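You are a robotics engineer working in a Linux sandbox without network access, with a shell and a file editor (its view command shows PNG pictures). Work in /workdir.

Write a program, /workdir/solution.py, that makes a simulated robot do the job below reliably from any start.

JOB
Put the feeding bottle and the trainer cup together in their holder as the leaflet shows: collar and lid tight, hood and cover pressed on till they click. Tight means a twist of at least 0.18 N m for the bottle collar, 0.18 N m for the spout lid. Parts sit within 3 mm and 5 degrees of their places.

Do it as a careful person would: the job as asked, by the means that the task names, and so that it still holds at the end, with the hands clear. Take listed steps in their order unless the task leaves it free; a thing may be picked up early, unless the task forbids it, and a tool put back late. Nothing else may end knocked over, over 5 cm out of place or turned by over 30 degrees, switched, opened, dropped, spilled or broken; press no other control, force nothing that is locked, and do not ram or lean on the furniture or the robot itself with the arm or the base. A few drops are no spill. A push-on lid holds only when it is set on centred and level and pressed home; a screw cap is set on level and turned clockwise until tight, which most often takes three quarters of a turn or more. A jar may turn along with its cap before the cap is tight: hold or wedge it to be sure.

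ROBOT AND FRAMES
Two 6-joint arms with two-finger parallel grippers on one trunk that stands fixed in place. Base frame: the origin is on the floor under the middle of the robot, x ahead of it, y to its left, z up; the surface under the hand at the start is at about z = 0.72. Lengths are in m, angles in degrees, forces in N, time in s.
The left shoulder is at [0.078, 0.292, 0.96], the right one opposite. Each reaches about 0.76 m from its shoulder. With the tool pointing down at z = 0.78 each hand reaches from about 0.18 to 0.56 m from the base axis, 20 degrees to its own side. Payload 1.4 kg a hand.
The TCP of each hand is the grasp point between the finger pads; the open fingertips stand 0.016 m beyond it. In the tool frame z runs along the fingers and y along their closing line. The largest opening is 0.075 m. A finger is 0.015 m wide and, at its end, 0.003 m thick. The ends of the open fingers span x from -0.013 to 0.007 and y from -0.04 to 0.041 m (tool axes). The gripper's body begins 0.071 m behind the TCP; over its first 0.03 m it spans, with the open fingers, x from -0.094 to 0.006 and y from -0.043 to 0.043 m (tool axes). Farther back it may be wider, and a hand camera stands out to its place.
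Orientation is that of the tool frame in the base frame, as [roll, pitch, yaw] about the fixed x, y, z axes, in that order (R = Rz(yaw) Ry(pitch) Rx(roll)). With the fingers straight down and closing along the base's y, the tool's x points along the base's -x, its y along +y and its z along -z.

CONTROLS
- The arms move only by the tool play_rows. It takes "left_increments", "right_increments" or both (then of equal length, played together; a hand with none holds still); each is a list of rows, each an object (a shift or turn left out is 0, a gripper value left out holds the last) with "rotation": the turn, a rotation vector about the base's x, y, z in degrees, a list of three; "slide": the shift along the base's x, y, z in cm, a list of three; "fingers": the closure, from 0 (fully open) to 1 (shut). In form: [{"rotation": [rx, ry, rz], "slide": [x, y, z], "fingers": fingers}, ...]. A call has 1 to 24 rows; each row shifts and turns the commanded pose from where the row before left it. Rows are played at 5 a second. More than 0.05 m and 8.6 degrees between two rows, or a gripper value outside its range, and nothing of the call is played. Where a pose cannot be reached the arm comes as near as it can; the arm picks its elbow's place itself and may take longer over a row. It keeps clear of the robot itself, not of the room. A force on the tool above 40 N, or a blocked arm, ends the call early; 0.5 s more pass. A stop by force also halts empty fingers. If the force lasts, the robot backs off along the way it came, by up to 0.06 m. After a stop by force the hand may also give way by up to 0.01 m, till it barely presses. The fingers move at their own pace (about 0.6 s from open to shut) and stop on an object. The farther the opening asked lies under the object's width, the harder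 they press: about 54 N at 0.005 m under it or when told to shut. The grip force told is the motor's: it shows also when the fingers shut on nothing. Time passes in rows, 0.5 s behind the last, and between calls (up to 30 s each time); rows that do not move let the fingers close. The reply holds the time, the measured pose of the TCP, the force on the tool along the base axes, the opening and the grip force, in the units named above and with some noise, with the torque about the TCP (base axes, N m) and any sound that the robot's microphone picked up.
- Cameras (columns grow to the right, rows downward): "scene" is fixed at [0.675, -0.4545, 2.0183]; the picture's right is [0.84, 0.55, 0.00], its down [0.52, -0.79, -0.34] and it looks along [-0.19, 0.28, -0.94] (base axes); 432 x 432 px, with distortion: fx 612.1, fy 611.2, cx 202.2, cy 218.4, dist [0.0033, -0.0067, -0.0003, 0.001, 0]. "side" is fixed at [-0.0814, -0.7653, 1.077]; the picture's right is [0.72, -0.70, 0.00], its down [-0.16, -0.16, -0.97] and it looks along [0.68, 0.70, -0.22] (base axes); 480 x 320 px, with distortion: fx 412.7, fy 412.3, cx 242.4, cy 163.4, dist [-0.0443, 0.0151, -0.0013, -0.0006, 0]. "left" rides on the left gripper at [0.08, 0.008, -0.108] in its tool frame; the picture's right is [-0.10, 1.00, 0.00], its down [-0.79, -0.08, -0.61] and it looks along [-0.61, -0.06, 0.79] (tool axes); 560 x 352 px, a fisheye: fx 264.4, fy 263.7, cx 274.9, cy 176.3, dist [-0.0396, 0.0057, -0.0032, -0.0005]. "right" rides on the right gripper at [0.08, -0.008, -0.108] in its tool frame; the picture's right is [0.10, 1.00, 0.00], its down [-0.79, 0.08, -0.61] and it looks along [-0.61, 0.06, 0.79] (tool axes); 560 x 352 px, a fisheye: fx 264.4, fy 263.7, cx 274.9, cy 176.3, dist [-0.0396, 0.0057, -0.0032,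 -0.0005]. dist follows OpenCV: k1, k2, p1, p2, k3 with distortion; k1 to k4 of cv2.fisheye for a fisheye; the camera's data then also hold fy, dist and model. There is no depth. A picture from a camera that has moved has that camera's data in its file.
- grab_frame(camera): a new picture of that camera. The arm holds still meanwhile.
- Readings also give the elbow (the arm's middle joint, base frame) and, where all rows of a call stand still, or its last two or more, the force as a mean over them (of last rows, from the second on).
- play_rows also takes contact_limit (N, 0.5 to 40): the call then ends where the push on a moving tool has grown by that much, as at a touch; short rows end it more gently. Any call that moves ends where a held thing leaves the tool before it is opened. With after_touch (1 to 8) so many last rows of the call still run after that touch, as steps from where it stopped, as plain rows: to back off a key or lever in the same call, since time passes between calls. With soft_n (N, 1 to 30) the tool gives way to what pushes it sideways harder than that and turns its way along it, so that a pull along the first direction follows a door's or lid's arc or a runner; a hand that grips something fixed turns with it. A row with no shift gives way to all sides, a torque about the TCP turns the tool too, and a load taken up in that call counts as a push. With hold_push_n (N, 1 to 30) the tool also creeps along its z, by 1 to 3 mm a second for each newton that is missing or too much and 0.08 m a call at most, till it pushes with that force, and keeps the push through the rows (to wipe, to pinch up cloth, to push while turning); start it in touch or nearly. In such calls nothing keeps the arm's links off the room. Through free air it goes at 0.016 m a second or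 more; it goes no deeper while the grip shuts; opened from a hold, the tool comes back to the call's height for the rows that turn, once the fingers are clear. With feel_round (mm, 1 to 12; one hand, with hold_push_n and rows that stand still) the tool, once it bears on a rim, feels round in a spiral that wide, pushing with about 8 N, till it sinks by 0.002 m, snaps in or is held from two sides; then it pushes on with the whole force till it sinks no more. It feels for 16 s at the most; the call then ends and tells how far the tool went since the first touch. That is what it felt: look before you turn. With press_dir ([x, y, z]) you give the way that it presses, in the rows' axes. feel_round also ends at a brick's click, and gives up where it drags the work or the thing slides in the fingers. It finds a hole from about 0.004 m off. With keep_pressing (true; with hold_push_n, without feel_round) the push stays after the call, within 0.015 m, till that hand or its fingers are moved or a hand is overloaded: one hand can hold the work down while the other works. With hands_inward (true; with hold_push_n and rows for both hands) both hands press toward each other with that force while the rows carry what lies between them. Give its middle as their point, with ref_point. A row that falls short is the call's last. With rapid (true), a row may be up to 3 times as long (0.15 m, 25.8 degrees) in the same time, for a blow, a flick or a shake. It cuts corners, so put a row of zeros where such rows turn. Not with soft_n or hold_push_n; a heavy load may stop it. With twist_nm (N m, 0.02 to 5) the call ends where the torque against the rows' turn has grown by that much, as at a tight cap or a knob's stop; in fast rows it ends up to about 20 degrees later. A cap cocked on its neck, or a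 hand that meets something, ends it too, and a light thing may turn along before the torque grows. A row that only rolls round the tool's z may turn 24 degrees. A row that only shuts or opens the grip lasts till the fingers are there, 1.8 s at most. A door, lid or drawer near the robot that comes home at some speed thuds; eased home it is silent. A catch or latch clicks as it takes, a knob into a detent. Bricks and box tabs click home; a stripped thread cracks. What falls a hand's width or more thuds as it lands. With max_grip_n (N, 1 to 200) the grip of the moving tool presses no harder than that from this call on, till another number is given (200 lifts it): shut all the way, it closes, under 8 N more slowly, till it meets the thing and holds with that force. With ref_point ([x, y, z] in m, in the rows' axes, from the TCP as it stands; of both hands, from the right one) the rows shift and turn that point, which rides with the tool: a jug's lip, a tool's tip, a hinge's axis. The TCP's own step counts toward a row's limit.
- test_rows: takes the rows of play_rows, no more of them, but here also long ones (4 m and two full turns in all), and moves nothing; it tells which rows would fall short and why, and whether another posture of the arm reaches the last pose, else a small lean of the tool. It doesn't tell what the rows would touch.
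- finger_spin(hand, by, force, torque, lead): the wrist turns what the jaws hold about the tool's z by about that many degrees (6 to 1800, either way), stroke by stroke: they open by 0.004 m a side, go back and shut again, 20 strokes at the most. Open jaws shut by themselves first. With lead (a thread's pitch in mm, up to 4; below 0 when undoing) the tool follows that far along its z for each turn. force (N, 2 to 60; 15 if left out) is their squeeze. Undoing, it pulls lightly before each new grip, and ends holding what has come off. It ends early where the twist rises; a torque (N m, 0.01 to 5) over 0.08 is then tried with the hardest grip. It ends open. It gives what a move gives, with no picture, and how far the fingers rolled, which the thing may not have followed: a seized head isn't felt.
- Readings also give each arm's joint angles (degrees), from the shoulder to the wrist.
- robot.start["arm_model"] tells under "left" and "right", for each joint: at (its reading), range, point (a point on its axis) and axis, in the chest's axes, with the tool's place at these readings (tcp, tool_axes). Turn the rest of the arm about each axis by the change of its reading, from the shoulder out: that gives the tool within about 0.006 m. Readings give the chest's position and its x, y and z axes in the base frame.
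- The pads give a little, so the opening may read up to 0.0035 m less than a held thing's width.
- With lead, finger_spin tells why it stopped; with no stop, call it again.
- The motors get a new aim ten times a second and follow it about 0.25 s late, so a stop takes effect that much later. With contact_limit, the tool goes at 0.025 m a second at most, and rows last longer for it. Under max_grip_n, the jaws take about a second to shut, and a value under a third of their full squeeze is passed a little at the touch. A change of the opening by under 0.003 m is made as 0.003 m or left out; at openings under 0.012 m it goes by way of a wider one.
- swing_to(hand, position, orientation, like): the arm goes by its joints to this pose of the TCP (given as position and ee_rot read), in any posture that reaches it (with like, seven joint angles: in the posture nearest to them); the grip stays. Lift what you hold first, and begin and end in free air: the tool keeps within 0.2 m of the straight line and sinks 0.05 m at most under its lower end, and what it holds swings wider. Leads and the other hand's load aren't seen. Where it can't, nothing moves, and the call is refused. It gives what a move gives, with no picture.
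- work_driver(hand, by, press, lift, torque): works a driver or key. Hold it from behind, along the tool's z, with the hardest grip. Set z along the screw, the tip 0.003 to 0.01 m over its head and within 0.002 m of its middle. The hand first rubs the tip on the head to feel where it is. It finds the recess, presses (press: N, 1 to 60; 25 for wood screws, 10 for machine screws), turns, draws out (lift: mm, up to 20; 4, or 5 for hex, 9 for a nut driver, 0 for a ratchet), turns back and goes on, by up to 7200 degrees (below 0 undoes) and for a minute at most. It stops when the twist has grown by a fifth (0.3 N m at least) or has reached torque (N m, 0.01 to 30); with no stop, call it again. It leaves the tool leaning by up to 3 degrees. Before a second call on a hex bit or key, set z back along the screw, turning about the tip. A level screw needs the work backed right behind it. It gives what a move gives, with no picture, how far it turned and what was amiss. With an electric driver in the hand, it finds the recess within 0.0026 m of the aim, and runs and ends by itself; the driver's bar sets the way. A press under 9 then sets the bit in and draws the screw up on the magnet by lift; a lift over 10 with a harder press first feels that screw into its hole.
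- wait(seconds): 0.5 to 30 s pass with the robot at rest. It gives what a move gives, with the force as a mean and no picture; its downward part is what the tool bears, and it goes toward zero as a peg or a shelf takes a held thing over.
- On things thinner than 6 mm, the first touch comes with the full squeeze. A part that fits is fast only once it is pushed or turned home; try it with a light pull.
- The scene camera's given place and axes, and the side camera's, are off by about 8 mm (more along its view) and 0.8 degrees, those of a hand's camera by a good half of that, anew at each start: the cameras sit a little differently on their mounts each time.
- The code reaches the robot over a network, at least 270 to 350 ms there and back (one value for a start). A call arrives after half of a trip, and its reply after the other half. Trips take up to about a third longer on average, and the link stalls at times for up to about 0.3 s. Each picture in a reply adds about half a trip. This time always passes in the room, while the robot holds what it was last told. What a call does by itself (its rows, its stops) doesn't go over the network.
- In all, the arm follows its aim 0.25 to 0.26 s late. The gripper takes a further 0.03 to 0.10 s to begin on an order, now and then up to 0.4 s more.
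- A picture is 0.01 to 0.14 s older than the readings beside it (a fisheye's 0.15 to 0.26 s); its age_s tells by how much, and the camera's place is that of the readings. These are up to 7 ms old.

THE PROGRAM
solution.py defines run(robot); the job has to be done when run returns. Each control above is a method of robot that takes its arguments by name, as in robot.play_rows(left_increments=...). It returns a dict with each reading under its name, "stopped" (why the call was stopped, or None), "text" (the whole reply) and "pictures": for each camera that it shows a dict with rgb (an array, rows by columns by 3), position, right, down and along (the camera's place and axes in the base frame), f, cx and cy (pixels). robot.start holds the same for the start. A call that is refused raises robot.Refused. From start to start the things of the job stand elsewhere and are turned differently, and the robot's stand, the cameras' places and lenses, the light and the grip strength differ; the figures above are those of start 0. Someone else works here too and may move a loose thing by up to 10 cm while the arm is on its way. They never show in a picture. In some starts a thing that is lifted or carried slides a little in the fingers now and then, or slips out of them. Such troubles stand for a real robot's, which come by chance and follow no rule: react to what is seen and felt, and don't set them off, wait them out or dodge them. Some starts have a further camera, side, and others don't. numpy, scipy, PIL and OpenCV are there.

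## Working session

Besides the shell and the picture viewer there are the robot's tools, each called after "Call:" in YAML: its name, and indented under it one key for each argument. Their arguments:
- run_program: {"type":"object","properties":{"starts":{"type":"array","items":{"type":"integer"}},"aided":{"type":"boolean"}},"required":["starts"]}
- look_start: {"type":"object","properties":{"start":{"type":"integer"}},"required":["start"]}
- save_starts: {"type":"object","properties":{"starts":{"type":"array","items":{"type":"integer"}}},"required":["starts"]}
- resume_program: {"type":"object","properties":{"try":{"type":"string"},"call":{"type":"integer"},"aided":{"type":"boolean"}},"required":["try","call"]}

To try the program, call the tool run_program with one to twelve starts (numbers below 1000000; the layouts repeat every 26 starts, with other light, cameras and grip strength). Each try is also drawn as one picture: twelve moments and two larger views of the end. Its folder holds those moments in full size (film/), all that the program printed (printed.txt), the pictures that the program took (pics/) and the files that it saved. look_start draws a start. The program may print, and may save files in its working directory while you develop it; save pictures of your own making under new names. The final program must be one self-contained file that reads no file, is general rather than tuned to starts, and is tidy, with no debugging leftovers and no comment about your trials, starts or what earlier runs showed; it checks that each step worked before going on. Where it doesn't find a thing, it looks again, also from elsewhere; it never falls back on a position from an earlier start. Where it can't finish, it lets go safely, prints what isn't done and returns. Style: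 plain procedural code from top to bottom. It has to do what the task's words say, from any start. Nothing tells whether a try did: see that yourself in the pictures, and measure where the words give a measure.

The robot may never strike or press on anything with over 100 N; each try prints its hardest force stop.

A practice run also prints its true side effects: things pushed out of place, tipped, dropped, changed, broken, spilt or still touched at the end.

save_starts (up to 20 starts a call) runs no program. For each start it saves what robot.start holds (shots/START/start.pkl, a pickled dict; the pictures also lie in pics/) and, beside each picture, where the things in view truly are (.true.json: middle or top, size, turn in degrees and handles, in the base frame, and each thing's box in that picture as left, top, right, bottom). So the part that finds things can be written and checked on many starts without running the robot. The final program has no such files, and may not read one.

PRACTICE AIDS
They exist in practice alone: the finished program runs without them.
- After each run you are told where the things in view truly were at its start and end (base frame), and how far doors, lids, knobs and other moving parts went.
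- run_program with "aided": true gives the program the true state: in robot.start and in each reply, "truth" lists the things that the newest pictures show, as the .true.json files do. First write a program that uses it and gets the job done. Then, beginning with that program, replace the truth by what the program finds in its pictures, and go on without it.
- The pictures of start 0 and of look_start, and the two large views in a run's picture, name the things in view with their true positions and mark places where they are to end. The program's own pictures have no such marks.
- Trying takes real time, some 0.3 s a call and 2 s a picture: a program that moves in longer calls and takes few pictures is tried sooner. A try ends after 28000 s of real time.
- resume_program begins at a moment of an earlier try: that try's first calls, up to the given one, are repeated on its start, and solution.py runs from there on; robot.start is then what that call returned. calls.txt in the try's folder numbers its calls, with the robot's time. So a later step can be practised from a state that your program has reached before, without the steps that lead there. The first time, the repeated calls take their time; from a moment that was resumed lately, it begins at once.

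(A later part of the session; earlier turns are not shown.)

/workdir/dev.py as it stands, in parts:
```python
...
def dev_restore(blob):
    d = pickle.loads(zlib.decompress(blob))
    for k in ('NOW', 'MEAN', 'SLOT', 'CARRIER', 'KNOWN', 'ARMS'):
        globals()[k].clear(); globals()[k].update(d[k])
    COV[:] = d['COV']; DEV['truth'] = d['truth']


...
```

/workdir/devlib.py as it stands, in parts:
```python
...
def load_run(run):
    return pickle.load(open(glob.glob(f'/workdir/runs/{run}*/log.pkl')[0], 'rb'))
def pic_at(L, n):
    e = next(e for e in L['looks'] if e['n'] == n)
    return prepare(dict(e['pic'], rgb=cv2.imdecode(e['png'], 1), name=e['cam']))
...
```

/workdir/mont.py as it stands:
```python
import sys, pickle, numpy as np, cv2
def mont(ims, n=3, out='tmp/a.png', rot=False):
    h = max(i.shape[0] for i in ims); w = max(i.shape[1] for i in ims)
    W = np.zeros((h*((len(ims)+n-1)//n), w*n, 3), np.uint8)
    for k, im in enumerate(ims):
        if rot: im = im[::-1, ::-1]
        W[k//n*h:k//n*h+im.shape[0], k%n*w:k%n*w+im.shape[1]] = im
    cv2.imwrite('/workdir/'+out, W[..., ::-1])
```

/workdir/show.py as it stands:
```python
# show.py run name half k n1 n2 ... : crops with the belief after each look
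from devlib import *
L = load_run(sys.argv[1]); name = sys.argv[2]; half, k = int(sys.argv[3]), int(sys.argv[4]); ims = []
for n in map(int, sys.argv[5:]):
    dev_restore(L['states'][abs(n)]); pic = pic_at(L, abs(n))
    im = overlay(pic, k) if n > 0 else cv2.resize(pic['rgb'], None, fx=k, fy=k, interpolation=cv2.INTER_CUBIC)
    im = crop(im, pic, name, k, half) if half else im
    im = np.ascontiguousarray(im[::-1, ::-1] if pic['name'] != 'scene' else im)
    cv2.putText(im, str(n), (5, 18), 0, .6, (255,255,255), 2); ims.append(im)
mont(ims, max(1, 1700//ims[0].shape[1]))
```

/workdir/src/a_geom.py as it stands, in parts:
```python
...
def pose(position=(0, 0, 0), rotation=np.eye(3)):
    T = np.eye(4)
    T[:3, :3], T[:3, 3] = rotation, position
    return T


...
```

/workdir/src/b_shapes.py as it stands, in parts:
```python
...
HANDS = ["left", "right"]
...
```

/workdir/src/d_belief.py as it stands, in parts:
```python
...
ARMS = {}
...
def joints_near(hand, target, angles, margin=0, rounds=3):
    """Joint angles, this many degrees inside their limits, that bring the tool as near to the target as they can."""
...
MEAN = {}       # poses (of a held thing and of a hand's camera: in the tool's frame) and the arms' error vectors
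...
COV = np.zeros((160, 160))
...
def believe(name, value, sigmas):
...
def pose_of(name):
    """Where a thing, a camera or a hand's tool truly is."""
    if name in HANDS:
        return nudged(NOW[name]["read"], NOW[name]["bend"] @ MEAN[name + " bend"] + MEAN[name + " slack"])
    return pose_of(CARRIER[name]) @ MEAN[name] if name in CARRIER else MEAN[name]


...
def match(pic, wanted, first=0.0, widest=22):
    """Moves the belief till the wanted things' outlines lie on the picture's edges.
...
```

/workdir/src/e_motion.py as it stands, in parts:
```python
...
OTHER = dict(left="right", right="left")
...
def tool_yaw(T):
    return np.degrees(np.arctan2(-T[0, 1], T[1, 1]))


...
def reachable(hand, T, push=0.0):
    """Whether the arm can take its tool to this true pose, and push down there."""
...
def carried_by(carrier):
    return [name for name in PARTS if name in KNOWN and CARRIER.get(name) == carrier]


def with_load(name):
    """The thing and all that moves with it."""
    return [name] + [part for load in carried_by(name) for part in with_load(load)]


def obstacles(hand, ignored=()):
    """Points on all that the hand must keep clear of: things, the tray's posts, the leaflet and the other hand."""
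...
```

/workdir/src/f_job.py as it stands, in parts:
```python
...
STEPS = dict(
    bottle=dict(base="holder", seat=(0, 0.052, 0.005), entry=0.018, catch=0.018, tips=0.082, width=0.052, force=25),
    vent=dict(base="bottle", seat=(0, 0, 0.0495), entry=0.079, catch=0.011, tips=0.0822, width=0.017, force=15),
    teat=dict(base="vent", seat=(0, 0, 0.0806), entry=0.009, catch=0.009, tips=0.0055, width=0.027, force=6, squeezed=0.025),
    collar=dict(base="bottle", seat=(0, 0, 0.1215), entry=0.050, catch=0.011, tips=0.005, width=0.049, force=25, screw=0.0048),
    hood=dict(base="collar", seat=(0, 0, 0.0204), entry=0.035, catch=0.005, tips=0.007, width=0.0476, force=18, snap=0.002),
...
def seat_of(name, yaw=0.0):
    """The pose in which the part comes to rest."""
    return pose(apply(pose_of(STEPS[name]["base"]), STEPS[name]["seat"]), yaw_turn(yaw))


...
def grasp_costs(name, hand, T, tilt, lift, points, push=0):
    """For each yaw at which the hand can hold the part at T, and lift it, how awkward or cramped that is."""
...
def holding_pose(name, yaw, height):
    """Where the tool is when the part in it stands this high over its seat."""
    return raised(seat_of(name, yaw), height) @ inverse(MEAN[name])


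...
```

```bash
cd /workdir && for s in 1 2 4 5 8 9 10 12 13; do echo "-- $s"; grep -A3 "max_grip_n': 6}" runs/021_start$s/printed.txt | cut -c1-170 | grep -v fit; done; echo; grep -B40 "TROUBLE" runs/021_start2/printed.txt | cut -c1-250
```

```text
-- 1
  #117 t170 l 3x cmd[0. 0. 0.] rot[0. 0. 0.] mv[-1.1  0.3 -0.4] F[ 1.  -1.4 -1.3] Tz0.04 op25.0 g2 {'max_grip_n': 6} stopped in row 3 (left hand): the held thing left the
TROUBLE the left hand was stopped: stopped in row 3 (left hand): the held thing left the tool; the commanded pose is now the measured one
Traceback (most recent call last):
  File "solution.py", line 1470, in run
-- 2
  #123 t181 l 3x cmd[0. 0. 0.] rot[0. 0. 0.] mv[ 0.4 -0.5 -0.1] F[-1.6 -0.2 -0.2] Tz0.00 op23.6 g2 {'max_grip_n': 6}  
== #124 set_down teat left -14.998730040730994
  #125 t183 l 3x cmd[ 3.9 -0.5 29.6] rot[ 0. -1. -0.] mv[ 1.2  0.6 20.7] F[-1.2 -0.4 -1.1] Tz0.01 op23.8 g3   
-- 4
  #121 t177 l 3x cmd[0. 0. 0.] rot[0. 0. 0.] mv[-0.3  0.4 -0.8] F[-0.2 -0.4  2. ] Tz0.00 op25.3 g1 {'max_grip_n': 6}  
== #122 set_down teat left -30.00145274171641
  #123 t179 l 3x cmd[ 7.3 -3.7 34.4] rot[-0.8 -1.7 -0. ] mv[ 0.6 -1.7 21.5] F[-0.5  0.6 -1.8] Tz-0.02 op25.3 g2   
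-- 5
  #119 t172 l 3x cmd[0. 0. 0.] rot[0. 0. 0.] mv[ 0.3 -0.2  0.1] F[-0.7  0.3  1.2] Tz0.01 op25.1 g1 {'max_grip_n': 6} stopped in row 3 (left hand): the held thing left the
TROUBLE the left hand was stopped: stopped in row 3 (left hand): the held thing left the tool; the commanded pose is now the measured one
Traceback (most recent call last):
  File "solution.py", line 1470, in run
-- 8
  #128 t185 l 3x cmd[0. 0. 0.] rot[0. 0. 0.] mv[ 0.4 -0.5  0. ] F[-0.8  0.4  0.4] Tz-0.02 op23.6 g4 {'max_grip_n': 6} stopped in row 3 (left hand): the held thing left th
TROUBLE the left hand was stopped: stopped in row 3 (left hand): the held thing left the tool; the commanded pose is now the measured one
Traceback (most recent call last):
  File "solution.py", line 1470, in run
-- 9
  #121 t180 l 3x cmd[0. 0. 0.] rot[0. 0. 0.] mv[ 2.4 -0.5  1.5] F[ 1.8 -0.7 -0.6] Tz0.03 op24.4 g3 {'max_grip_n': 6} stopped in row 3 (left hand): the held thing left the
TROUBLE the left hand was stopped: stopped in row 3 (left hand): the held thing left the tool; the commanded pose is now the measured one
Traceback (most recent call last):
  File "solution.py", line 1470, in run
-- 10
  #121 t174 l 3x cmd[0. 0. 0.] rot[0. 0. 0.] mv[-0.1  0.2 -1.6] F[-2.   0.1  1.5] Tz0.03 op25.2 g1 {'max_grip_n': 6}  
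== #122 set_down teat left -30.002525989623408
  #123 t177 l 3x cmd[ 4.  -2.3 30.7] rot[-0.5 -0.9 -0. ] mv[ 1.4 -0.3 18.9] F[-2.2  1.3 -0.9] Tz-0.04 op25.2 g1   
-- 12
  #122 t184 l 3x cmd[0. 0. 0.] rot[0. 0. 0.] mv[0.  0.2 0.1] F[ 1.4 -1.1 -1.1] Tz-0.02 op24.1 g3 {'max_grip_n': 6}  
== #123 set_down teat left -29.999203684224184
  #124 t186 l 3x cmd[ 3.1 -1.1 22.2] rot[-0.  -0.1  0. ] mv[ 0.5 -0.4 17. ] F[-2.4  0.5 -1. ] Tz-0.02 op24.1 g2   
-- 13
  #117 t175 l 3x cmd[0. 0. 0.] rot[0. 0. 0.] mv[-1.5  0.5 -0.5] F[-0.1 -1.1  0.3] Tz0.05 op25.0 g2 {'max_grip_n': 6} stopped in row 3 (left hand): the held thing left the
TROUBLE the left hand was stopped: stopped in row 3 (left hand): the held thing left the tool; the commanded pose is now the measured one
Traceback (most recent call last):
  File "solution.py", line 1470, in run

 #583 fit l ?cover true[-43.  -91.   84.5] yaw-67.0 tilt53 err[4.5 5.3 4.1] lean13.2 | lid true[ -1.  -53.   76.5] yaw152.0 tilt0 err[-0.4  0.8  0.2] lean0.0 | 
 #584 fit r cover true[-43.  -91.   84.5] yaw-67.0 tilt53 err[4.6 4.8 1.9] lean16.2 | lid true[ -1.  -53.   76.5] yaw152.0 tilt0 err[0.1 0.9 0.3] lean0.2 | 
  #585 t923 r 11x cmd[37.9 34.3 43.6] rot[ 11.9 -12.3  -0.1] mv[33.8 31.2 29.2] F[ 4.6  3.7 -0.6] Tz-0.02 op51.2 g15   
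  #586 t924 r 2x cmd[-0.2 -1.2  3.6] rot[-0.5 -0.5  0.6] mv[1.1 0.6 5.7] F[5.8 5.4 0.6] Tz-0.04 op51.2 g15   
  #587 t925 r 1x cmd[-1.1 -0.6 -4.6] rot[-0.3  0.4 -0.3] mv[-1.6 -0.9 -5.9] F[ 2.8  1.4 -0.6] Tz0.00 op51.2 g15   
  #588 t927 r 2x cmd[ 1.2 -1.1  3.7] rot[ 0.2 -0.  -0.3] mv[1.7 0.6 7.1] F[-1.1 -1.6 -0.5] Tz0.01 op51.2 g14   
  #589 t928 r 2x cmd[ -1.3   1.1 -15.8] rot[-0.1  0.1 -0.2] mv[ -0.9   0.1 -12. ] F[4.3 3.9 0.5] Tz0.00 op51.2 g15   
  #590 t929 r 1x cmd[ 1.1 -1.4 -0. ] rot[ 0.   0.  -0.2] mv[ 0.2 -0.8 -1.6] F[4.1 3.  0.7] Tz0.05 op51.2 g15   
  #591 t930 r 2x cmd[-0.6  1.5  0.6] rot[-0.1 -0.3  0.9] mv[-0.2 -0.2 -2.4] F[-1.2 -0.4  0.5] Tz-0.05 op51.2 g15   
  #592 t932 r 2x cmd[-0.2  0.3  3.9] rot[ 0.2  0.  -0.4] mv[0.1 1.4 5. ] F[0.2 0.7 0.8] Tz0.05 op51.2 g15   
 #593 fit l ?cover true[ -7.  -57.  112.5] yaw-60.0 tilt68 err[5.  4.6 3.5] lean0.4 | ?lid true[ 22.  -34.   79.5] yaw147.0 tilt20 err[-22.9 -18.1  -2.7] lean0.2 | BAD ['cover', 'lid', 'ring']
 #594 fit r cover true[ -7.  -57.  112.5] yaw-60.0 tilt68 err[ 7.9  7.8 -0.4] lean0.9 | ?lid true[ 22.  -34.   79.5] yaw147.0 tilt20 err[-22.8 -18.2  -2.7] lean0.2 | BAD ['lid', 'ring']
  #595 t934 r 1x cmd[ -2.6  -7.1 -16.1] rot[-2.   2.   0.2] mv[-3.  -2.1 -2.6] F[3.  1.9 0.5] Tz0.05 op51.2 g14   
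  #596 t936 r 1x cmd[-0.   1.1  4.3] rot[ 0.5 -0.2 -0.6] mv[ 0.5 -1.3 -1. ] F[-2.7 -3.   0.3] Tz0.04 op51.2 g15   
  #597 t937 r 1x cmd[1.6 0.9 7.3] rot[ 0.6 -0.9  0.7] mv[-0.1  0.7  0.3] F[ 3.9  3.6 -0.4] Tz0.00 op51.2 g14   
  #598 t938 r 1x cmd[-0.7  0.4  1.5] rot[ 0.2  0.2 -0.6] mv[ 0.2 -1.3 -1.8] F[3.8 2.9 0.4] Tz0.02 op51.2 g15   
 #599 fit l ?cover true[-10.  -61.  106.5] yaw-60.0 tilt66 err[8.6 7.8 0.4] lean0.3 | ?lid true[ 22.  -34.   79.5] yaw147.0 tilt20 err[-22.8 -18.2  -2.7] lean0.2 | BAD ['cover', 'lid', 'ring']
 #600 fit r cover true[-10.  -61.  106.5] yaw-60.0 tilt66 err[ 8.2  9.  -0.3] lean0.7 | ?lid true[ 22.  -34.   79.5] yaw147.0 tilt20 err[-22.8 -18.3  -2.7] lean0.2 | BAD ['lid', 'ring']
  #601 t941 r 1x cmd[ -1.   -3.7 -15.2] rot[-2.   1.8  0.4] mv[ 0.9 -0.9  2.7] F[2.2 1.7 0.5] Tz0.02 op51.2 g15   
  #602 t942 r 1x cmd[-0.5  3.   6.4] rot[ 0.9 -0.5  0.3] mv[-2.5  0.5 -5.1] F[ 3.3  3.6 -0.2] Tz0.02 op51.2 g15   
  #603 t943 r 2x cmd[0.6 0.1 6. ] rot[ 0.5 -0.  -0.8] mv[ 1.6 -0.1  5.5] F[-0.8 -0.7 -0.8] Tz-0.03 op51.2 g15   
  #604 t944 r 1x cmd[ 0.2 -0.6 -3. ] rot[-0.6 -0.4  0.7] mv[-0.1  0.2 -2.9] F[0.6 1.1 0.9] Tz-0.03 op51.2 g15   
  #605 t945 r 1x cmd[ 0.7 -0.2  4.4] rot[ 0.3  0.  -0.8] mv[0.7 0.2 2.1] F[-2.3 -2.6 -1.1] Tz-0.01 op51.2 g15   
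  #606 t947 r 4x cmd[ -0.9   0.3 -12.5] rot[0.  0.3 0.5] mv[-0.8 -0.6 -7. ] F[1.9 0.8 0.1] Tz-0.04 op51.2 g15   
 #607 fit l ?cover true[-11.  -61.  101.5] yaw-61.0 tilt65 err[ 9.7  8.2 -0. ] lean0.3 | ?lid true[ 22.  -34.   79.5] yaw147.0 tilt20 err[-22.8 -18.2  -2.7] lean0.2 | BAD ['cover', 'lid', 'ring']
 #608 fit r cover true[-11.  -61.  101.5] yaw-61.0 tilt65 err[ 9.6  9.4 -1.4] lean4.9 | ?lid true[ 22.  -34.   79.5] yaw147.0 tilt20 err[-22.6 -18.7  -2.7] lean0.2 | BAD ['lid', 'ring']
dip -6.8 4.7
  #609 t951 r 3x cmd[-36.4 -36.1 -42.9] rot[-12.2  12.2   0.2] mv[-40.8 -38.9 -44.1] F[1.  0.5 0.7] Tz-0.04 op51.2 g14   
 #610 fit l ?cover true[-41.  -90.   70.5] yaw-67.0 tilt52 err[ -1.3  -2.2 -19.6] lean12.8 | ?lid true[ 22.  -34.   79.5] yaw147.0 tilt20 err[-22.6 -18.7  -2.7] lean0.2 | BAD ['lid', 'ring']
 #611 fit r cover true[-47.  -96.   63.5] yaw-68.0 tilt50 err[  7.7   5.9 -15.9] lean9.3 | ?lid true[ 22.  -34.   79.5] yaw147.0 tilt20 err[-22.6 -18.8  -2.7] lean0.2 | BAD ['lid', 'ring']
down [ 56.8 -53.    9.5]
== #611 press_home cover right
  #612 t954 r 3x cmd[0. 0. 0.] rot[-0.  0.  0.] mv[6.5 8.2 8.2] F[-1.8 -2.   0.8] Tz0.04 op49.5 g28 {'max_grip_n': 30}  
  #613 t956 r 3x cmd[ -0.9   0.7 -22.8] rot[-0.7  0.6  0.2] mv[ -0.4  -1.9 -26.3] F[3.4 2.1 3.4] Tz-0.06 op49.5 g27   
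  #614 t957 r 3x cmd[ -5.2   0.2 -23.1] rot[-0.9  1.5 -0.4] mv[-0.3  0.6 -0.8] F[-1.1 -1.8  4.8] Tz-0.04 op49.5 g27   
  #615 t958 r 3x cmd[ -1.2  -3.3 -20.4] rot[-0.8  0.8  0. ] mv[ 7.   3.2 -4. ] F[-0.6 -0.7 12.2] Tz-0.08 op49.3 g26   
  #616 t960 r 3x cmd[ -3.1  -3.2 -21.9] rot[-0.9  0.8  0.6] mv[ 5.1  3.1 -2.6] F[-3.5 -3.6 18.3] Tz-0.31 op49.3 g26   
  #617 t962 r 3x cmd[ -2.7  -5.4 -18.2] rot[-0.9  0.8 -0.2] mv[ 4.7 -0.3 -3.3] F[-1.3 -2.7 21.7] Tz-0.20 op49.3 g27   
  #618 t963 r 3x cmd[ -5.2  -2.4 -20.8] rot[-0.8  0.6  0.3] mv[ 2.1  0.3 -4.5] F[-2.8 -3.6 27. ] Tz-0.12 op49.3 g27   
  #619 t965 r 3x cmd[ -1.9  -2.3 -19.8] rot[-0.3  0.1  0.1] mv[4.3 1.1 4.7] F[1.2 0.4 2.2] Tz0.02 op49.5 g27  stopped in row 3 (right hand): the arm was blocked (hand on something outside); the commanded pose is now the measured one {'stops so far': 
TROUBLE the right hand was stopped: stopped in row 3 (right hand): the arm was blocked (hand on something outside); the commanded pose is now the measured one
```

```bash
cd /workdir && grep -B36 "^TROUBLE" runs/021_start10/printed.txt | cut -c1-250
```

```text
== #156 pick collar left 22 -15.0
  #157 t220 l 1x cmd[ 0.3  0.  12.4] rot[-0.1 -0.1  0. ] mv[ 0.1  0.2 11.6] F[-2.   1.9 -1.3] Tz-0.01 op47.6 g0   
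  #158 t223 l 8x cmd[-21.  181.3  -7.2] rot[ 0.7  0.  14.5] mv[-19.3 181.5  -1.4] F[ 3.2 -2.5  2.1] Tz0.04 op68.3 g0   
  #159 t225 l 7x cmd[  -4.1   -2.3 -167.8] rot[1.  1.7 0.6] mv[  -1.8   -3.1 -157.3] F[0.4 0.4 1.7] Tz0.00 op68.3 g0   
  #160 t226 l 3x cmd[0. 0. 0.] rot[0. 0. 0.] mv[ 0.   0.  -0.5] F[ 0.1 -0.1  1.2] Tz-0.02 op68.3 g0 {'max_grip_n': 200}  
 #161 fit l collar true[-20. 228.   0.] yaw-90.0 tilt0 err[-3.   0.4  0.2] lean0.6 | bottle true[ 0. 53.  5.] yaw-105.0 tilt0 err[-1.5  0.3  0. ] lean0.2 | 
  #162 t229 l 6x cmd[ -0.7  -0.7 -32. ] rot[ 0.6 -0.  -0.5] mv[ -1.   -1.3 -34.2] F[-0.3  1.5  0.5] Tz-0.03 op68.3 g0   
 #163 fit l collar true[-20. 228.   0.] yaw-90.0 tilt0 err[-3.   0.4  0.2] lean0.6 | bottle true[ 0. 53.  5.] yaw-105.0 tilt0 err[-1.6  0.3  0. ] lean0.2 | 
  #164 t231 l 2x cmd[-0.2 -0.  -7.6] rot[ 0.2  0.1 -0.2] mv[-1.6 -0.2 -7.6] F[0.1 0.9 0.1] Tz0.02 op68.3 g0   
  #165 t232 l 1x cmd[ 7.1 -1.7  3.8] rot[-1.  -0.7  0.5] mv[2.9 0.3 1.3] F[-1.2  0.6  0.9] Tz0.00 op68.3 g0   
  #166 t233 l 1x cmd[-3.5  0.5 -1.5] rot[ 0.6  0.4 -0.2] mv[-0.4 -0.4 -0.3] F[ 0.5 -0.9  0.1] Tz0.00 op68.3 g0   
 #167 fit l collar true[-20. 228.   0.] yaw-90.0 tilt0 err[-3.   0.5  0.2] lean0.5 | bottle true[ 0. 53.  5.] yaw-105.0 tilt0 err[-1.5  0.3  0. ] lean0.3 | 
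  #168 t237 l 3x cmd[0. 0. 0.] rot[0. 0. 0.] mv[ 0.2  0.  -0.1] F[0.2 0.1 1.4] Tz-0.03 op46.9 g23 {'max_grip_n': 25}  
 #169 fit l collar true[-20. 227.   0.] yaw-90.0 tilt0 err[-3.   1.2 -0.2] lean0.2 | bottle true[ 0. 53.  5.] yaw-105.0 tilt0 err[-1.4  0.3  0. ] lean0.3 | 
== #169 set_down collar left -15.001415699976613
  #170 t239 l 3x cmd[ 6.5 -1.9 31.7] rot[-0.5 -1.6 -0. ] mv[ 0.4  0.4 21.6] F[ 0.4 -0.1 -2.5] Tz0.02 op46.9 g22   
 #171 fit l collar true[-20. 227.  20.] yaw-90.0 tilt0 err[-3.4  1.3  0.4] lean0.6 | bottle true[ 0. 53.  5.] yaw-105.0 tilt0 err[-1.4  0.2  0. ] lean0.3 | 
  #172 t242 l 8x cmd[ -4.2   1.3 183.6] rot[-0.1 -0.2 -0. ] mv[ -0.7   1.  180.4] F[-0.8 -0.4 -2.1] Tz0.01 op46.2 g22   
  #173 t245 l 8x cmd[  16.7 -179.5  -11.1] rot[ -0.    2.3 -14.7] mv[  19.  -180.3    3.6] F[-5.5  3.8 -1.9] Tz-0.03 op46.2 g23   
  #174 t246 l 1x cmd[-1.8 -0.8 -3.4] rot[-1.1 -0.8 -1. ] mv[ -0.8  -0.6 -14.2] F[ 5.1 -3.5  0.7] Tz0.02 op46.2 g23   
  #175 t250 r 14x cmd[ 73.6 315.9 -66.1] rot[ 18.3 -19.   11.7] mv[ 70.2 311.8 -66.3] F[-1.4 -1.2  1. ] Tz0.08 op75.1 g0   
  #176 t251 r 1x cmd[-1.2 -1.1  8.7] rot[ 0.5 -1.3 -0.1] mv[1.4 0.4 3.2] F[2.7 1.7 0.2] Tz0.04 op75.1 g0   
 #177 fit r ?collar true[ -1.  52. 177.] yaw-106.0 tilt1 err[-0.4  1.  15.6] lean1.2 | bottle true[ 0. 53.  5.] yaw-105.0 tilt0 err[-1.4  0.   0. ] lean0.3 | 
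 #178 fit l ?collar true[ -1.  52. 177.] yaw-106.0 tilt1 err[-0.7  0.7 15.6] lean1.3 | bottle true[ 0. 53.  5.] yaw-105.0 tilt0 err[-1.3  0.4  0. ] lean0.3 | BAD ['collar']
 #179 fit r collar true[ -1.  52. 177.] yaw-106.0 tilt1 err[-0.9  0.7 19.8] lean0.8 | bottle true[ 0. 53.  5.] yaw-105.0 tilt0 err[-1.3  0.2 -0. ] lean0.3 | 
 #180 fit l ?collar true[ -1.  52. 177.] yaw-106.0 tilt1 err[-0.9  0.7 19.9] lean0.8 | bottle true[ 0. 53.  5.] yaw-105.0 tilt0 err[-1.2  0.4 -0. ] lean0.3 | BAD ['collar']
  #181 t256 l 3x cmd[  3.6   2.5 -17.5] rot[-0.3 -0.4  1.1] mv[  2.1   0.5 -17.8] F[ 3.5 -3.   1.3] Tz-0.02 op46.2 g23   
  #182 t258 l 5x cmd[ -2.1  -0.9 -45.2] rot[ 1.2  1.2 -0.4] mv[  0.4  -2.  -25.1] F[0.6 0.5 1.4] Tz0.01 op46.2 g22   
  #183 t259 l 1x cmd[ 0.4  0.6 -0.2] rot[-0.3  0.3 -0.4] mv[-0.1 -0.1 -2.3] F[-0.6 -0.7  1.4] Tz0.06 op46.2 g22   
  #184 t260 l 1x cmd[ 0.1 -0.1  0.2] rot[ 0.3 -0.3  0.7] mv[-0.2  0.  -0.5] F[-0.1  0.5  0.6] Tz0.01 op46.2 g22   
 #185 fit r ?collar true[  2.  50. 133.] yaw-105.0 tilt1 err[-2.1  1.7 18.3] lean0.3 | bottle true[ 0. 52.  5.] yaw-105.0 tilt0 err[-0.9  1.2 -0. ] lean0.3 | BAD ['collar', 'teat']
 #186 fit l ?collar true[  2.  50. 132.] yaw-105.0 tilt1 err[-2.5  2.1 19.1] lean0.5 | bottle true[ 0. 52.  5.] yaw-105.0 tilt0 err[-0.8  0.9  0. ] lean0.3 | BAD ['collar']
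 #187 fit r ?collar true[  2.  50. 132.] yaw-105.0 tilt1 err[-2.5  2.1 19.1] lean0.5 | bottle true[ 0. 52.  5.] yaw-105.0 tilt0 err[-0.7  0.9  0. ] lean0.3 | BAD ['collar', 'teat']
 #188 fit l ?collar true[  2.  50. 132.] yaw-105.0 tilt1 err[-2.5  2.  19.1] lean0.5 | bottle true[ 0. 52.  5.] yaw-105.0 tilt0 err[-0.6  0.8  0. ] lean0.3 | BAD ['collar', 'teat']
 #189 fit r ?collar true[  2.  51. 132.] yaw-105.0 tilt1 err[-0.1 -0.2 20.8] lean18.3 | bottle true[ 0. 52.  5.] yaw-105.0 tilt0 err[-0.7  0.8  0. ] lean0.4 | BAD ['teat']
 #190 fit l ?collar true[  1.  51. 132.] yaw-105.0 tilt1 err[ 0.9 -0.2 20.8] lean18.2 | bottle true[ 0. 52.  5.] yaw-105.0 tilt0 err[-0.6  0.8  0. ] lean0.4 | BAD ['collar', 'teat']
TROUBLE the collar is not seen in the fingers
```

```bash
cd /workdir && grep -A28 "== #.* pick cover" runs/021_start2/printed.txt | cut -c1-250; python3 show.py 021_start10 collar 70 3 -171 -177 -178 177 178 179 
```

```text
== #559 pick cover right 22 30.0
  #560 t882 r 1x cmd[-2.1 -2.1 16.8] rot[-0.4  0.4  0. ] mv[-1.1 -1.6 20.8] F[-3.4 -4.4 -2.3] Tz0.00 op75.0 g0   
  #561 t885 r 8x cmd[ -38.7 -182.1   -8. ] rot[-0.9  8.7 28. ] mv[ -37.9 -175.8   -3.7] F[3.7 2.3 0.1] Tz-0.03 op75.0 g0   
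  #562 t887 r 4x cmd[  -0.9   -1.7 -106. ] rot[-0.5  0.9  0.1] mv[  0.6  -4.  -94.7] F[-1.5  0.   1.6] Tz-0.04 op75.0 g0   
  #563 t888 r 3x cmd[0. 0. 0.] rot[0. 0. 0.] mv[-0.1 -0.3 -0.3] F[-0.3 -0.1  1.4] Tz-0.01 op75.0 g0 {'max_grip_n': 200}  
 #564 fit r cover true[ -41.  -235.    -0.5] yaw-90.0 tilt0 err[-0.9 -0.3  0.6] lean0.8 | ?lid true[ -2.  -53.   76.5] yaw152.0 tilt0 err[0.3 0.9 0.2] lean0.2 | 
  #565 t890 r 1x cmd[6.4 6.4 4.7] rot[ 0.9 -0.9 -0.5] mv[ 0.9  3.1 -0.3] F[-2.8 -1.1 -0.5] Tz0.02 op75.0 g0   
  #566 t892 r 7x cmd[ -5.1  -7.4 -43.3] rot[-1.2  0.5  0.2] mv[ -0.3  -2.1 -39.5] F[-0.2  0.4  0.1] Tz-0.03 op75.0 g0   
 #567 fit r cover true[ -41.  -235.    -0.5] yaw-90.0 tilt0 err[-0.9 -0.3  0.6] lean0.7 | ?lid true[ -2.  -53.   76.5] yaw152.0 tilt0 err[0.3 0.9 0.2] lean0.2 | 
  #568 t894 r 2x cmd[-0.8  2.2 -7.4] rot[ 0.2 -0.   0.3] mv[-0.7  0.2 -8.1] F[-2.1 -0.9  2. ] Tz0.01 op75.0 g0   
  #569 t896 r 1x cmd[6.  2.1 3.1] rot[ 0.3 -0.7 -0.8] mv[1.7 0.9 0.2] F[-0.8 -0.9  0.3] Tz0.03 op75.0 g0   
 #570 fit r cover true[ -41.  -235.    -0.5] yaw-90.0 tilt0 err[-1.1 -0.2  0.6] lean0.7 | ?lid true[ -2.  -53.   76.5] yaw152.0 tilt0 err[0.4 0.9 0.2] lean0.2 | 
  #571 t899 r 3x cmd[0. 0. 0.] rot[0. 0. 0.] mv[1.  0.1 0. ] F[-1.  -0.1  1.9] Tz-0.04 op51.2 g15 {'max_grip_n': 18}  
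 #572 fit r cover true[ -40.  -236.    -0.5] yaw-90.0 tilt0 err[-0.2  1.1 -0.6] lean2.6 | ?lid true[ -2.  -53.   76.5] yaw152.0 tilt0 err[0.5 0.8 0.1] lean0.2 | 
== #572 set_down cover right 15.003981226691677
  #573 t901 r 3x cmd[ 2.5  1.2 29.4] rot[ 0.4 -0.9  0. ] mv[-1.3 -0.1 18.2] F[ 0.1  0.3 -1.3] Tz0.03 op51.2 g14   
 #574 fit r cover true[ -41.  -237.    17.5] yaw-90.0 tilt0 err[-0.   1.6 -1.4] lean4.5 | lid true[ -2.  -53.   76.5] yaw152.0 tilt0 err[0.4 0.8 0.1] lean0.1 | 
  #575 t904 r 6x cmd[ -3.1  -1.5 130.8] rot[-0.  0.  0.] mv[ -0.4  -1.7 130.9] F[-0.8 -1.1 -1.7] Tz-0.01 op51.2 g15   
  #576 t907 r 9x cmd[  8.5 153.7 -38.3] rot[-9.2 11.9 15.7] mv[ 11.6 151.2 -28. ] F[ 0.2 -0.6  0.5] Tz-0.02 op51.2 g15   
  #577 t908 r 3x cmd[ -5.5  -4.9 -34. ] rot[-2.9  2.8 -0.7] mv[ -5.   -3.4 -33.7] F[-1.  -1.7  0.4] Tz0.02 op51.2 g15   
  #578 t910 r 4x cmd[ 1.3  1.3 11.9] rot[ 0.6 -0.9  0.1] mv[-4.6 -3.  -1.9] F[ 1.4  0.8 -1.8] Tz-0.01 op51.2 g15   
  #579 t912 r 4x cmd[ 4.1  4.4 12.1] rot[ 1.6 -1.5  0.1] mv[10.8 10.5 27.6] F[-0.1 -0.8  0. ] Tz0.01 op51.2 g14   
  #580 t913 r 2x cmd[ -4.7  -5.1 -17.6] rot[-2.   2.   0.4] mv[ -4.   -3.7 -13.9] F[-1.  -2.7  0.6] Tz-0.03 op51.2 g14   
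  #581 t915 r 3x cmd[-1.4 -1.1 -3.9] rot[-0.3  0.7 -0.6] mv[-1.6 -2.1 -5. ] F[-1.3 -1.1 -0.5] Tz0.04 op51.2 g15   
  #582 t918 l 11x cmd[  75.5 -255.4  -51.3] rot[-11.   -7.3 -22.3] mv[  70.1 -255.1  -50.3] F[ 0.8  0.6 -0.1] Tz-0.09 op75.0 g0   
 #583 fit l ?cover true[-43.  -91.   84.5] yaw-67.0 tilt53 err[4.5 5.3 4.1] lean13.2 | lid true[ -1.  -53.   76.5] yaw152.0 tilt0 err[-0.4  0.8  0.2] lean0.0 | 
 #584 fit r cover true[-43.  -91.   84.5] yaw-67.0 tilt53 err[4.6 4.8 1.9] lean16.2 | lid true[ -1.  -53.   76.5] yaw152.0 tilt0 err[0.1 0.9 0.3] lean0.2 | 
  #585 t923 r 11x cmd[37.9 34.3 43.6] rot[ 11.9 -12.3  -0.1] mv[33.8 31.2 29.2] F[ 4.6  3.7 -0.6] Tz-0.02 op51.2 g15   
  #586 t924 r 2x cmd[-0.2 -1.2  3.6] rot[-0.5 -0.5  0.6] mv[1.1 0.6 5.7] F[5.8 5.4 0.6] Tz-0.04 op51.2 g15   
```

View /workdir/tmp/a.png

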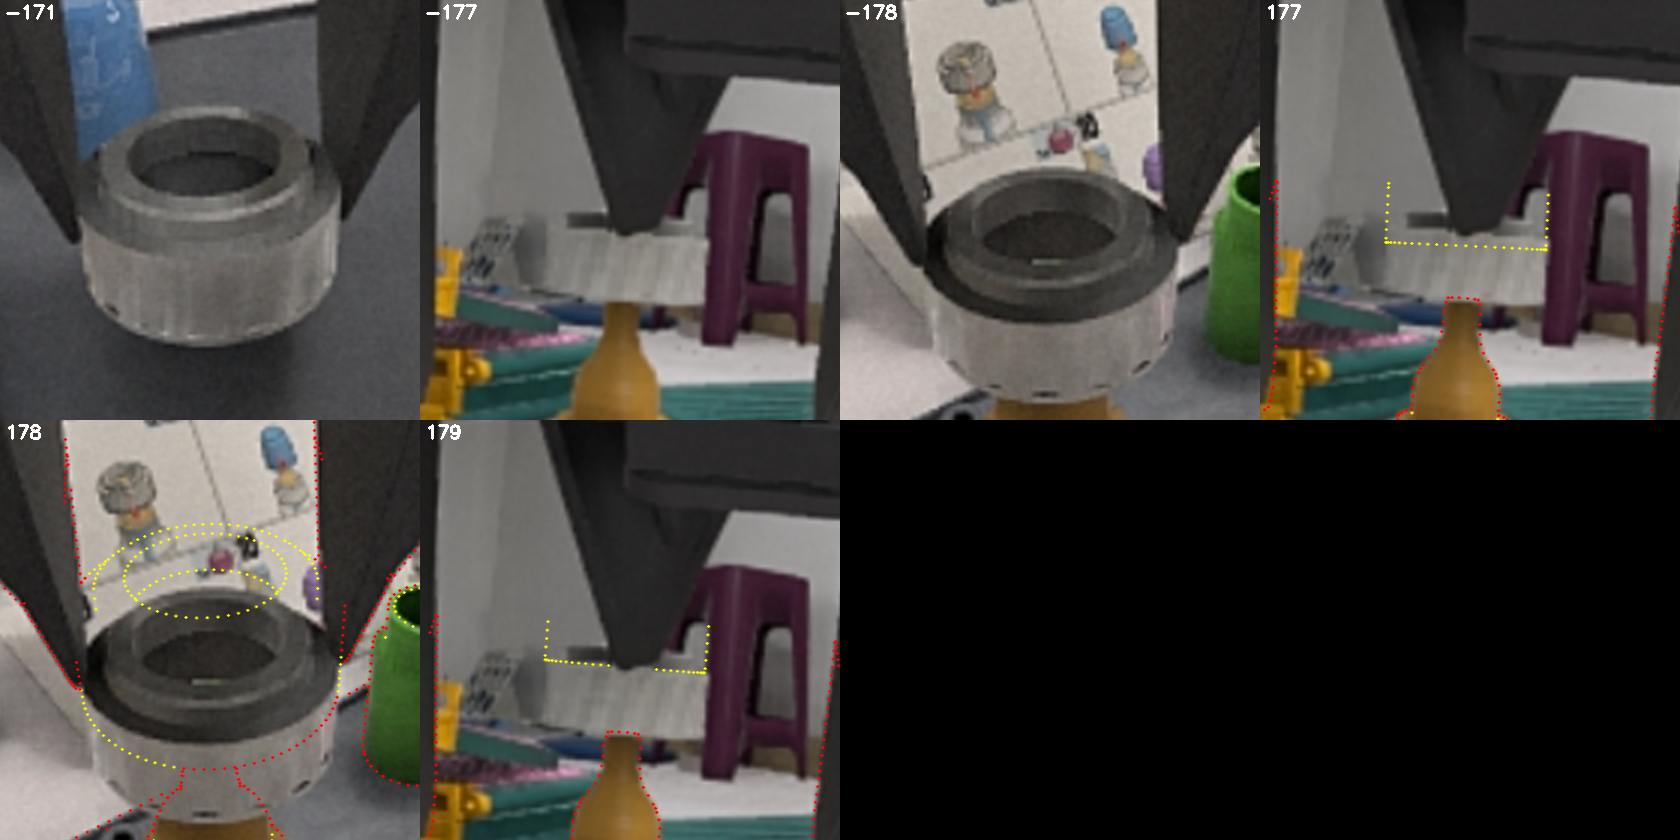

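```bash
cd /workdir && cat > t6.py <<'E'
from devlib import *
L = load_run('021_start2')
dev_restore(L['states'][574])
print(np.degrees(ARMS['right']['range']).T)
for c in L['calls'][573:586]:
    r = c['reply']; print(c['n'], np.array(r['right_joint angles']), np.array(r['right_position']), r['right_ee_rot'])
T = holding_pose('cover', 15, 0.039); print(T, reachable('right', T), tool_yaw(T))
for h in (0, .02, .04, .06, .08): 
    T = holding_pose('cover', 15, h); print(h, reachable('right', T), np.degrees(joints_near('right', T, np.radians([10, 35, 85, 35, 90, 0]), 0, 30)))
L = load_run('021_start6')
dev_restore(L['states'][62])
for hand in HANDS:
  for tilt in (22,30,38,46,54):
    part, seat, step = pose_of('vent'), seat_of('vent'), STEPS['vent']
    top = seat[2, 3] + step["entry"] + 0.03
    here, there = obstacles(hand, ['vent', OTHER[hand]]), obstacles(hand, with_load('bottle') + ['vent', OTHER[hand]])
    print(hand, tilt, list(grasp_costs('vent', hand, part, tilt, max(0.05, top - part[2, 3]), here)), list(grasp_costs('vent', hand, part, tilt, 0.05, here)), list(grasp_costs('vent', hand, seat, tilt, top - seat[2, 3], there)))
print(pose_of('vent')[:3,3])
E
python3 t6.py | sed 's/np.float64//g'
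```

```text
[[-148.  -88.    2.  -88.    2. -118.]
 [ 173.  118.  175.   88.  178.  118.]]Traceback (most recent call last):
  File "/workdir/t6.py", line 6, in <module>
    r = c['reply']; print(c['n'], np.array(r['right_joint angles']), np.array(r['right_position']), r['right_ee_rot'])
                                           ~^^^^^^^^^^^^^^^^^^^^^^
KeyError: 'right_joint angles'
```

```bash
cd /workdir && python3 - <<'E'
from devlib import *
L = load_run('021_start2')
print(L['calls'][573]['name'], list(L['calls'][573]['reply']))
print(L['calls'][574]['name'], list(L['calls'][574]['reply']))
E
sed -i "s/    r = c\['reply'\]; print/    r = c['reply']\n    if c['name']=='play_rows': print/" t6.py; python3 t6.py | sed 's/np.float64//g'
```

```text
grab_frame ['stopped', 'text', 'taken', 'truth']
play_rows ['stopped', 'text', 'time_s', 'left_position', 'left_ee_rot', 'left_wrist_force', 'left_torque', 'left_opening', 'left_grasp_force', 'left_joint angles', 'left_elbow', 'right_position', 'right_ee_rot', 'right_wrist_force', 'right_torque', 'right_opening', 'right_grasp_force', 'right_joint angles', 'right_elbow', "right joints allow a turn about the tool's z of", 'chest position', 'chest axes', 'truth']
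[[-148.  -88.    2.  -88.    2. -118.]
 [ 173.  118.  175.   88.  178.  118.]]
575 [25.8 20.9  0.  99.1 41.3 87.2 -2.9] [ 0.41 -0.12  0.89] [178.2, 18.8, -151.2]
576 [41.5 71.8  0.  16.5 87.5 87.6 -2.2] [0.42 0.03 0.87] [177.8, 4.2, -136.3]
577 [41.6 75.9  0.  16.7 87.  87.7 -2. ] [0.42 0.02 0.83] [177.7, 0.6, -136.4]
578 [41.7 76.3  0.  16.5 88.1 87.8 -2. ] [0.41 0.02 0.83] [177.7, -0.9, -136.4]
579 [41.7 71.8  0.  18.4 85.2 87.6 -1.9] [0.42 0.03 0.86] [177.8, 4.7, -136.4]
580 [41.8 73.5  0.  18.6 85.6 87.7 -2.1] [0.42 0.03 0.84] [177.8, 2.4, -136.2]
581 [41.7 74.2  0.  18.4 86.  87.7 -2. ] [0.42 0.03 0.84] [177.8, 1.5, -136.3]
582 [41.7 74.7  0.  17.4 86.5 87.7 -2. ] [0.42 0.03 0.84] [177.8, 1.4, -136.3]
585 [41.7 62.5  0.  34.5 66.9 87.3 -1.8] [0.45 0.06 0.87] [177.8, 16.2, -136.5]
586 [41.7 62.2  0.  33.9 67.2 87.4 -2. ] [0.45 0.06 0.87] [178.0, 16.8, -136.2]
[[-0.68 -0.7   0.21  0.45]
 [-0.67  0.71  0.21  0.06]
 [-0.3   0.   -0.95  0.89]
 [ 0.    0.    0.    1.  ]] False 44.701583722705834
0 True [42.03 59.41 44.68 58.57 88.99 -2.49]
0.02 False [42.03 59.74 39.5  63.42 88.99 -2.49]
0.04 False [42.03 61.25 32.03 69.38 88.99 -2.49]
0.06 False [42.03 68.32 15.   81.03 88.99 -2.49]
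0.08 False [42.03 73.01 15.   88.   88.99 -2.49]
left 22 [] [] [(-45.0), (-30.0), (-15.0), (0.0)]
left 30 [] [] [(-75.0), (-60.0), (-45.0), (-30.0), (-15.0), (0.0), (15.0)]
left 38 [] [(-60.0), (-45.0)] [(-90.0), (-75.0), (-60.0), (-45.0), (-30.0), (-15.0), (0.0), (15.0), (30.0)]
left 46 [] [(-75.0), (-60.0)] [(-90.0), (-75.0), (-60.0), (-45.0), (-30.0), (-15.0), (0.0), (15.0), (30.0)]
left 54 [(-60.0)] [(-75.0), (-60.0)] [(-90.0), (-75.0), (-60.0), (-45.0), (-30.0), (-15.0), (0.0), (15.0), (30.0)]
right 22 [] [] []
right 30 [] [] []
right 38 [] [] [(15.0), (30.0), (45.0), (60.0)]
right 46 [] [(45.0), (60.0)] [(0.0), (15.0), (30.0), (45.0), (60.0), (75.0)]
right 54 [(45.0), (60.0)] [(45.0), (60.0)] [(-15.0), (0.0), (15.0), (30.0), (45.0), (60.0), (75.0), (90.0)]
[0.61 0.05 0.72]
```

```bash
cd /workdir && cat > t7.py <<'E'
from devlib import *
def trial(pic, name, T, sigmas):
    origin, before = dict(MEAN), COV.copy()
    believe(name, T, sigmas)
    share, count = match(pic, [name])[1].get(name, (0, 0))
    found = MEAN[name]
    MEAN.update(origin); COV[:] = before
    return share * min(1, count / 30), found
sig = np.r_[0.002, 0.0004, 0.002, np.radians([0.5, 3, 0.5])]
for run in sys.argv[1:]:
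    L = load_run(run); last=None
    for e in L['looks']:
        n = e['n']
        dev_restore(L['states'][n-1])
        for name in carried_by(e['cam']):
            if name == last and np.random.rand() < .7 and n not in (178,): continue
            last = name
            pic = pic_at(L, n); t=time.time()
            down = -pose_of(e['cam'])[2, :3] * (1, 0, 1)
            res = [trial(pic, name, pose(s * down) @ MEAN[name], sig) for s in (-.015, -.01, -.005, 0, .005, .01, .015, .02)]
            print(run, n, name, ' '.join('%.2f/%3.0f' % (r[0], 1000 * (r[1][:3,3]-MEAN[name][:3,3]) @ down) for r in res), '%.1fs' % (time.time()-t))
E
python3 t7.py 021_start10 021_start4
```

```text
021_start10 33 bottle 0.69/ -8 0.80/ -6 0.83/ -3 0.95/ -0 0.94/ -0 0.84/  7 0.84/ 12 0.86/ 19 0.8s
021_start10 54 bottle 0.59/-16 0.55/ -6 0.63/ -1 0.59/ -0 0.52/  1 0.55/  9 0.53/ 12 0.47/ 18 0.8s
021_start10 82 vent 0.49/-16 0.98/ -0 0.98/  0 0.98/  0 0.99/  1 0.99/  1 0.66/  8 0.28/ 20 0.7s
021_start10 84 vent 0.59/-14 0.98/ -0 0.98/ -0 0.98/ -0 0.99/  0 0.96/  1 0.50/ 12 0.41/ 18 0.7s
021_start10 94 vent 0.42/-16 0.97/ -0 0.97/  0 0.97/  0 0.97/  0 0.97/  1 0.82/  4 0.25/ 24 0.7s
021_start10 122 teat 0.17/-14 0.86/  1 0.89/  1 0.91/  1 0.92/  2 0.94/  2 0.51/  9 0.48/ 12 0.6s
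021_start10 169 collar 0.24/-16 0.23/ -8 0.70/  0 0.70/  0 0.72/  1 0.46/ 12 0.38/ 13 0.17/ 19 0.6s
021_start10 171 collar 0.24/-15 0.20/ -8 0.79/ -0 0.80/  0 0.79/  0 0.38/  9 0.26/ 14 0.18/ 19 0.6s
021_start10 178 collar 0.31/-15 0.31/ -9 0.30/ -5 0.29/  2 0.72/ 12 0.82/ 12 0.82/ 13 0.81/ 13 0.7s
021_start10 188 collar 0.29/-12 0.36/ -8 0.37/ -4 0.20/ -1 0.24/  7 0.49/ 15 0.63/ 18 0.63/ 18 0.6s
021_start4 33 bottle 0.82/ -6 0.90/ -4 0.91/ -3 0.98/  0 0.97/  0 0.85/  8 0.83/ 13 0.76/ 16 0.7s
021_start4 54 bottle 0.51/-15 0.56/ -6 0.58/ -0 0.56/  0 0.54/  0 0.48/ 10 0.47/ 12 0.44/ 15 0.7s
021_start4 80 vent 0.48/-13 0.97/ -0 0.97/ -0 0.98/  0 0.98/  0 0.98/  0 0.23/ 16 0.20/ 21 0.7s
021_start4 88 vent 0.49/-10 0.97/ -1 0.97/ -1 0.97/ -1 0.97/ -1 0.98/ -0 0.51/ 11 0.35/ 19 0.8s
021_start4 122 teat 0.19/-12 0.91/ -0 0.89/  1 0.91/  1 0.91/  1 0.91/  0 0.58/  9 0.44/ 15 0.6s
021_start4 143 teat 0.40/ -8 1.00/ -1 1.00/ -1 0.99/ -0 1.00/ -0 1.00/ -0 0.97/  5 0.16/ 16 0.6s
021_start4 146 teat 0.39/-11 0.98/ -1 0.99/ -1 0.99/ -1 0.99/ -1 0.99/ -0 0.57/  7 0.51/  8 0.6s
021_start4 165 collar 0.19/-17 0.21/ -8 0.79/ -0 0.78/  0 0.78/  0 0.39/ 12 0.34/ 15 0.22/ 20 0.6s
021_start4 178 collar 0.25/-14 0.27/ -8 0.83/ -0 0.82/ -0 0.83/  0 0.38/  8 0.37/ 15 0.38/ 17 0.6s
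021_start4 300 hood 0.37/ -9 1.00/  1 1.00/  2 1.00/  1 1.00/  1 1.00/  2 0.43/  9 0.45/ 12 0.6s
021_start4 332 hood 0.50/ -9 0.98/ -2 0.99/ -2 0.99/ -2 0.99/ -2 0.99/ -2 0.33/ 12 0.37/ 16 0.6s
021_start4 360 cup 0.55/-12 0.62/ -3 0.93/ -0 0.92/ -0 0.93/ -0 0.93/ -0 0.56/ 16 0.51/ 19 0.8s
021_start4 367 cup 0.55/-12 0.58/ -7 0.90/ -1 0.91/ -1 0.89/ -1 0.88/ -1 0.46/ 16 0.46/ 20 0.8s
021_start4 378 cup 0.52/-10 0.55/ -8 0.77/ -1 0.79/ -1 0.79/ -1 0.79/ -0 0.51/ 16 0.43/ 20 0.9s
021_start4 399 ring 0.60/ -5 0.95/ -1 0.95/ -1 0.95/ -1 0.97/ -0 0.97/ -0 0.40/ 11 0.27/ 17 1.0s
021_start4 419 ring 0.33/-14 0.97/ -1 0.97/ -1 0.97/ -1 0.97/ -1 0.97/ -0 0.36/ 13 0.38/ 17 1.0s
021_start4 429 ring 0.30/-15 0.74/ -4 0.97/ -0 0.97/  0 0.97/  0 0.97/  0 0.53/  8 0.32/ 20 1.0s
021_start4 436 ring 0.29/-16 0.96/ -1 0.96/ -1 0.96/ -0 0.96/ -0 0.96/ -0 0.42/ 11 0.24/ 20 1.0s
021_start4 469 lid 0.31/-15 0.93/ -0 0.93/ -0 0.92/  0 0.91/  0 0.83/  1 0.48/ 14 0.41/ 20 0.8s
021_start4 471 lid 0.23/-15 0.91/ -0 0.91/ -0 0.89/ -0 0.90/  0 0.90/  0 0.35/ 11 0.29/ 20 0.8s
021_start4 686 cover 0.21/-16 0.19/ -8 1.00/  3 1.00/  3 1.00/  3 1.00/  3 0.29/ 11 0.31/ 15 0.5s
021_start4 695 cover 0.23/-18 0.93/  1 0.94/  1 0.94/  1 0.94/  1 0.94/  1 0.23/ 16 0.28/ 17 0.6s
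021_start4 708 cover 0.18/-11 1.00/ -1 1.00/ -0 1.00/ -0 1.00/ -0 1.00/ -0 0.21/ 12 0.42/ 24 0.6s
```

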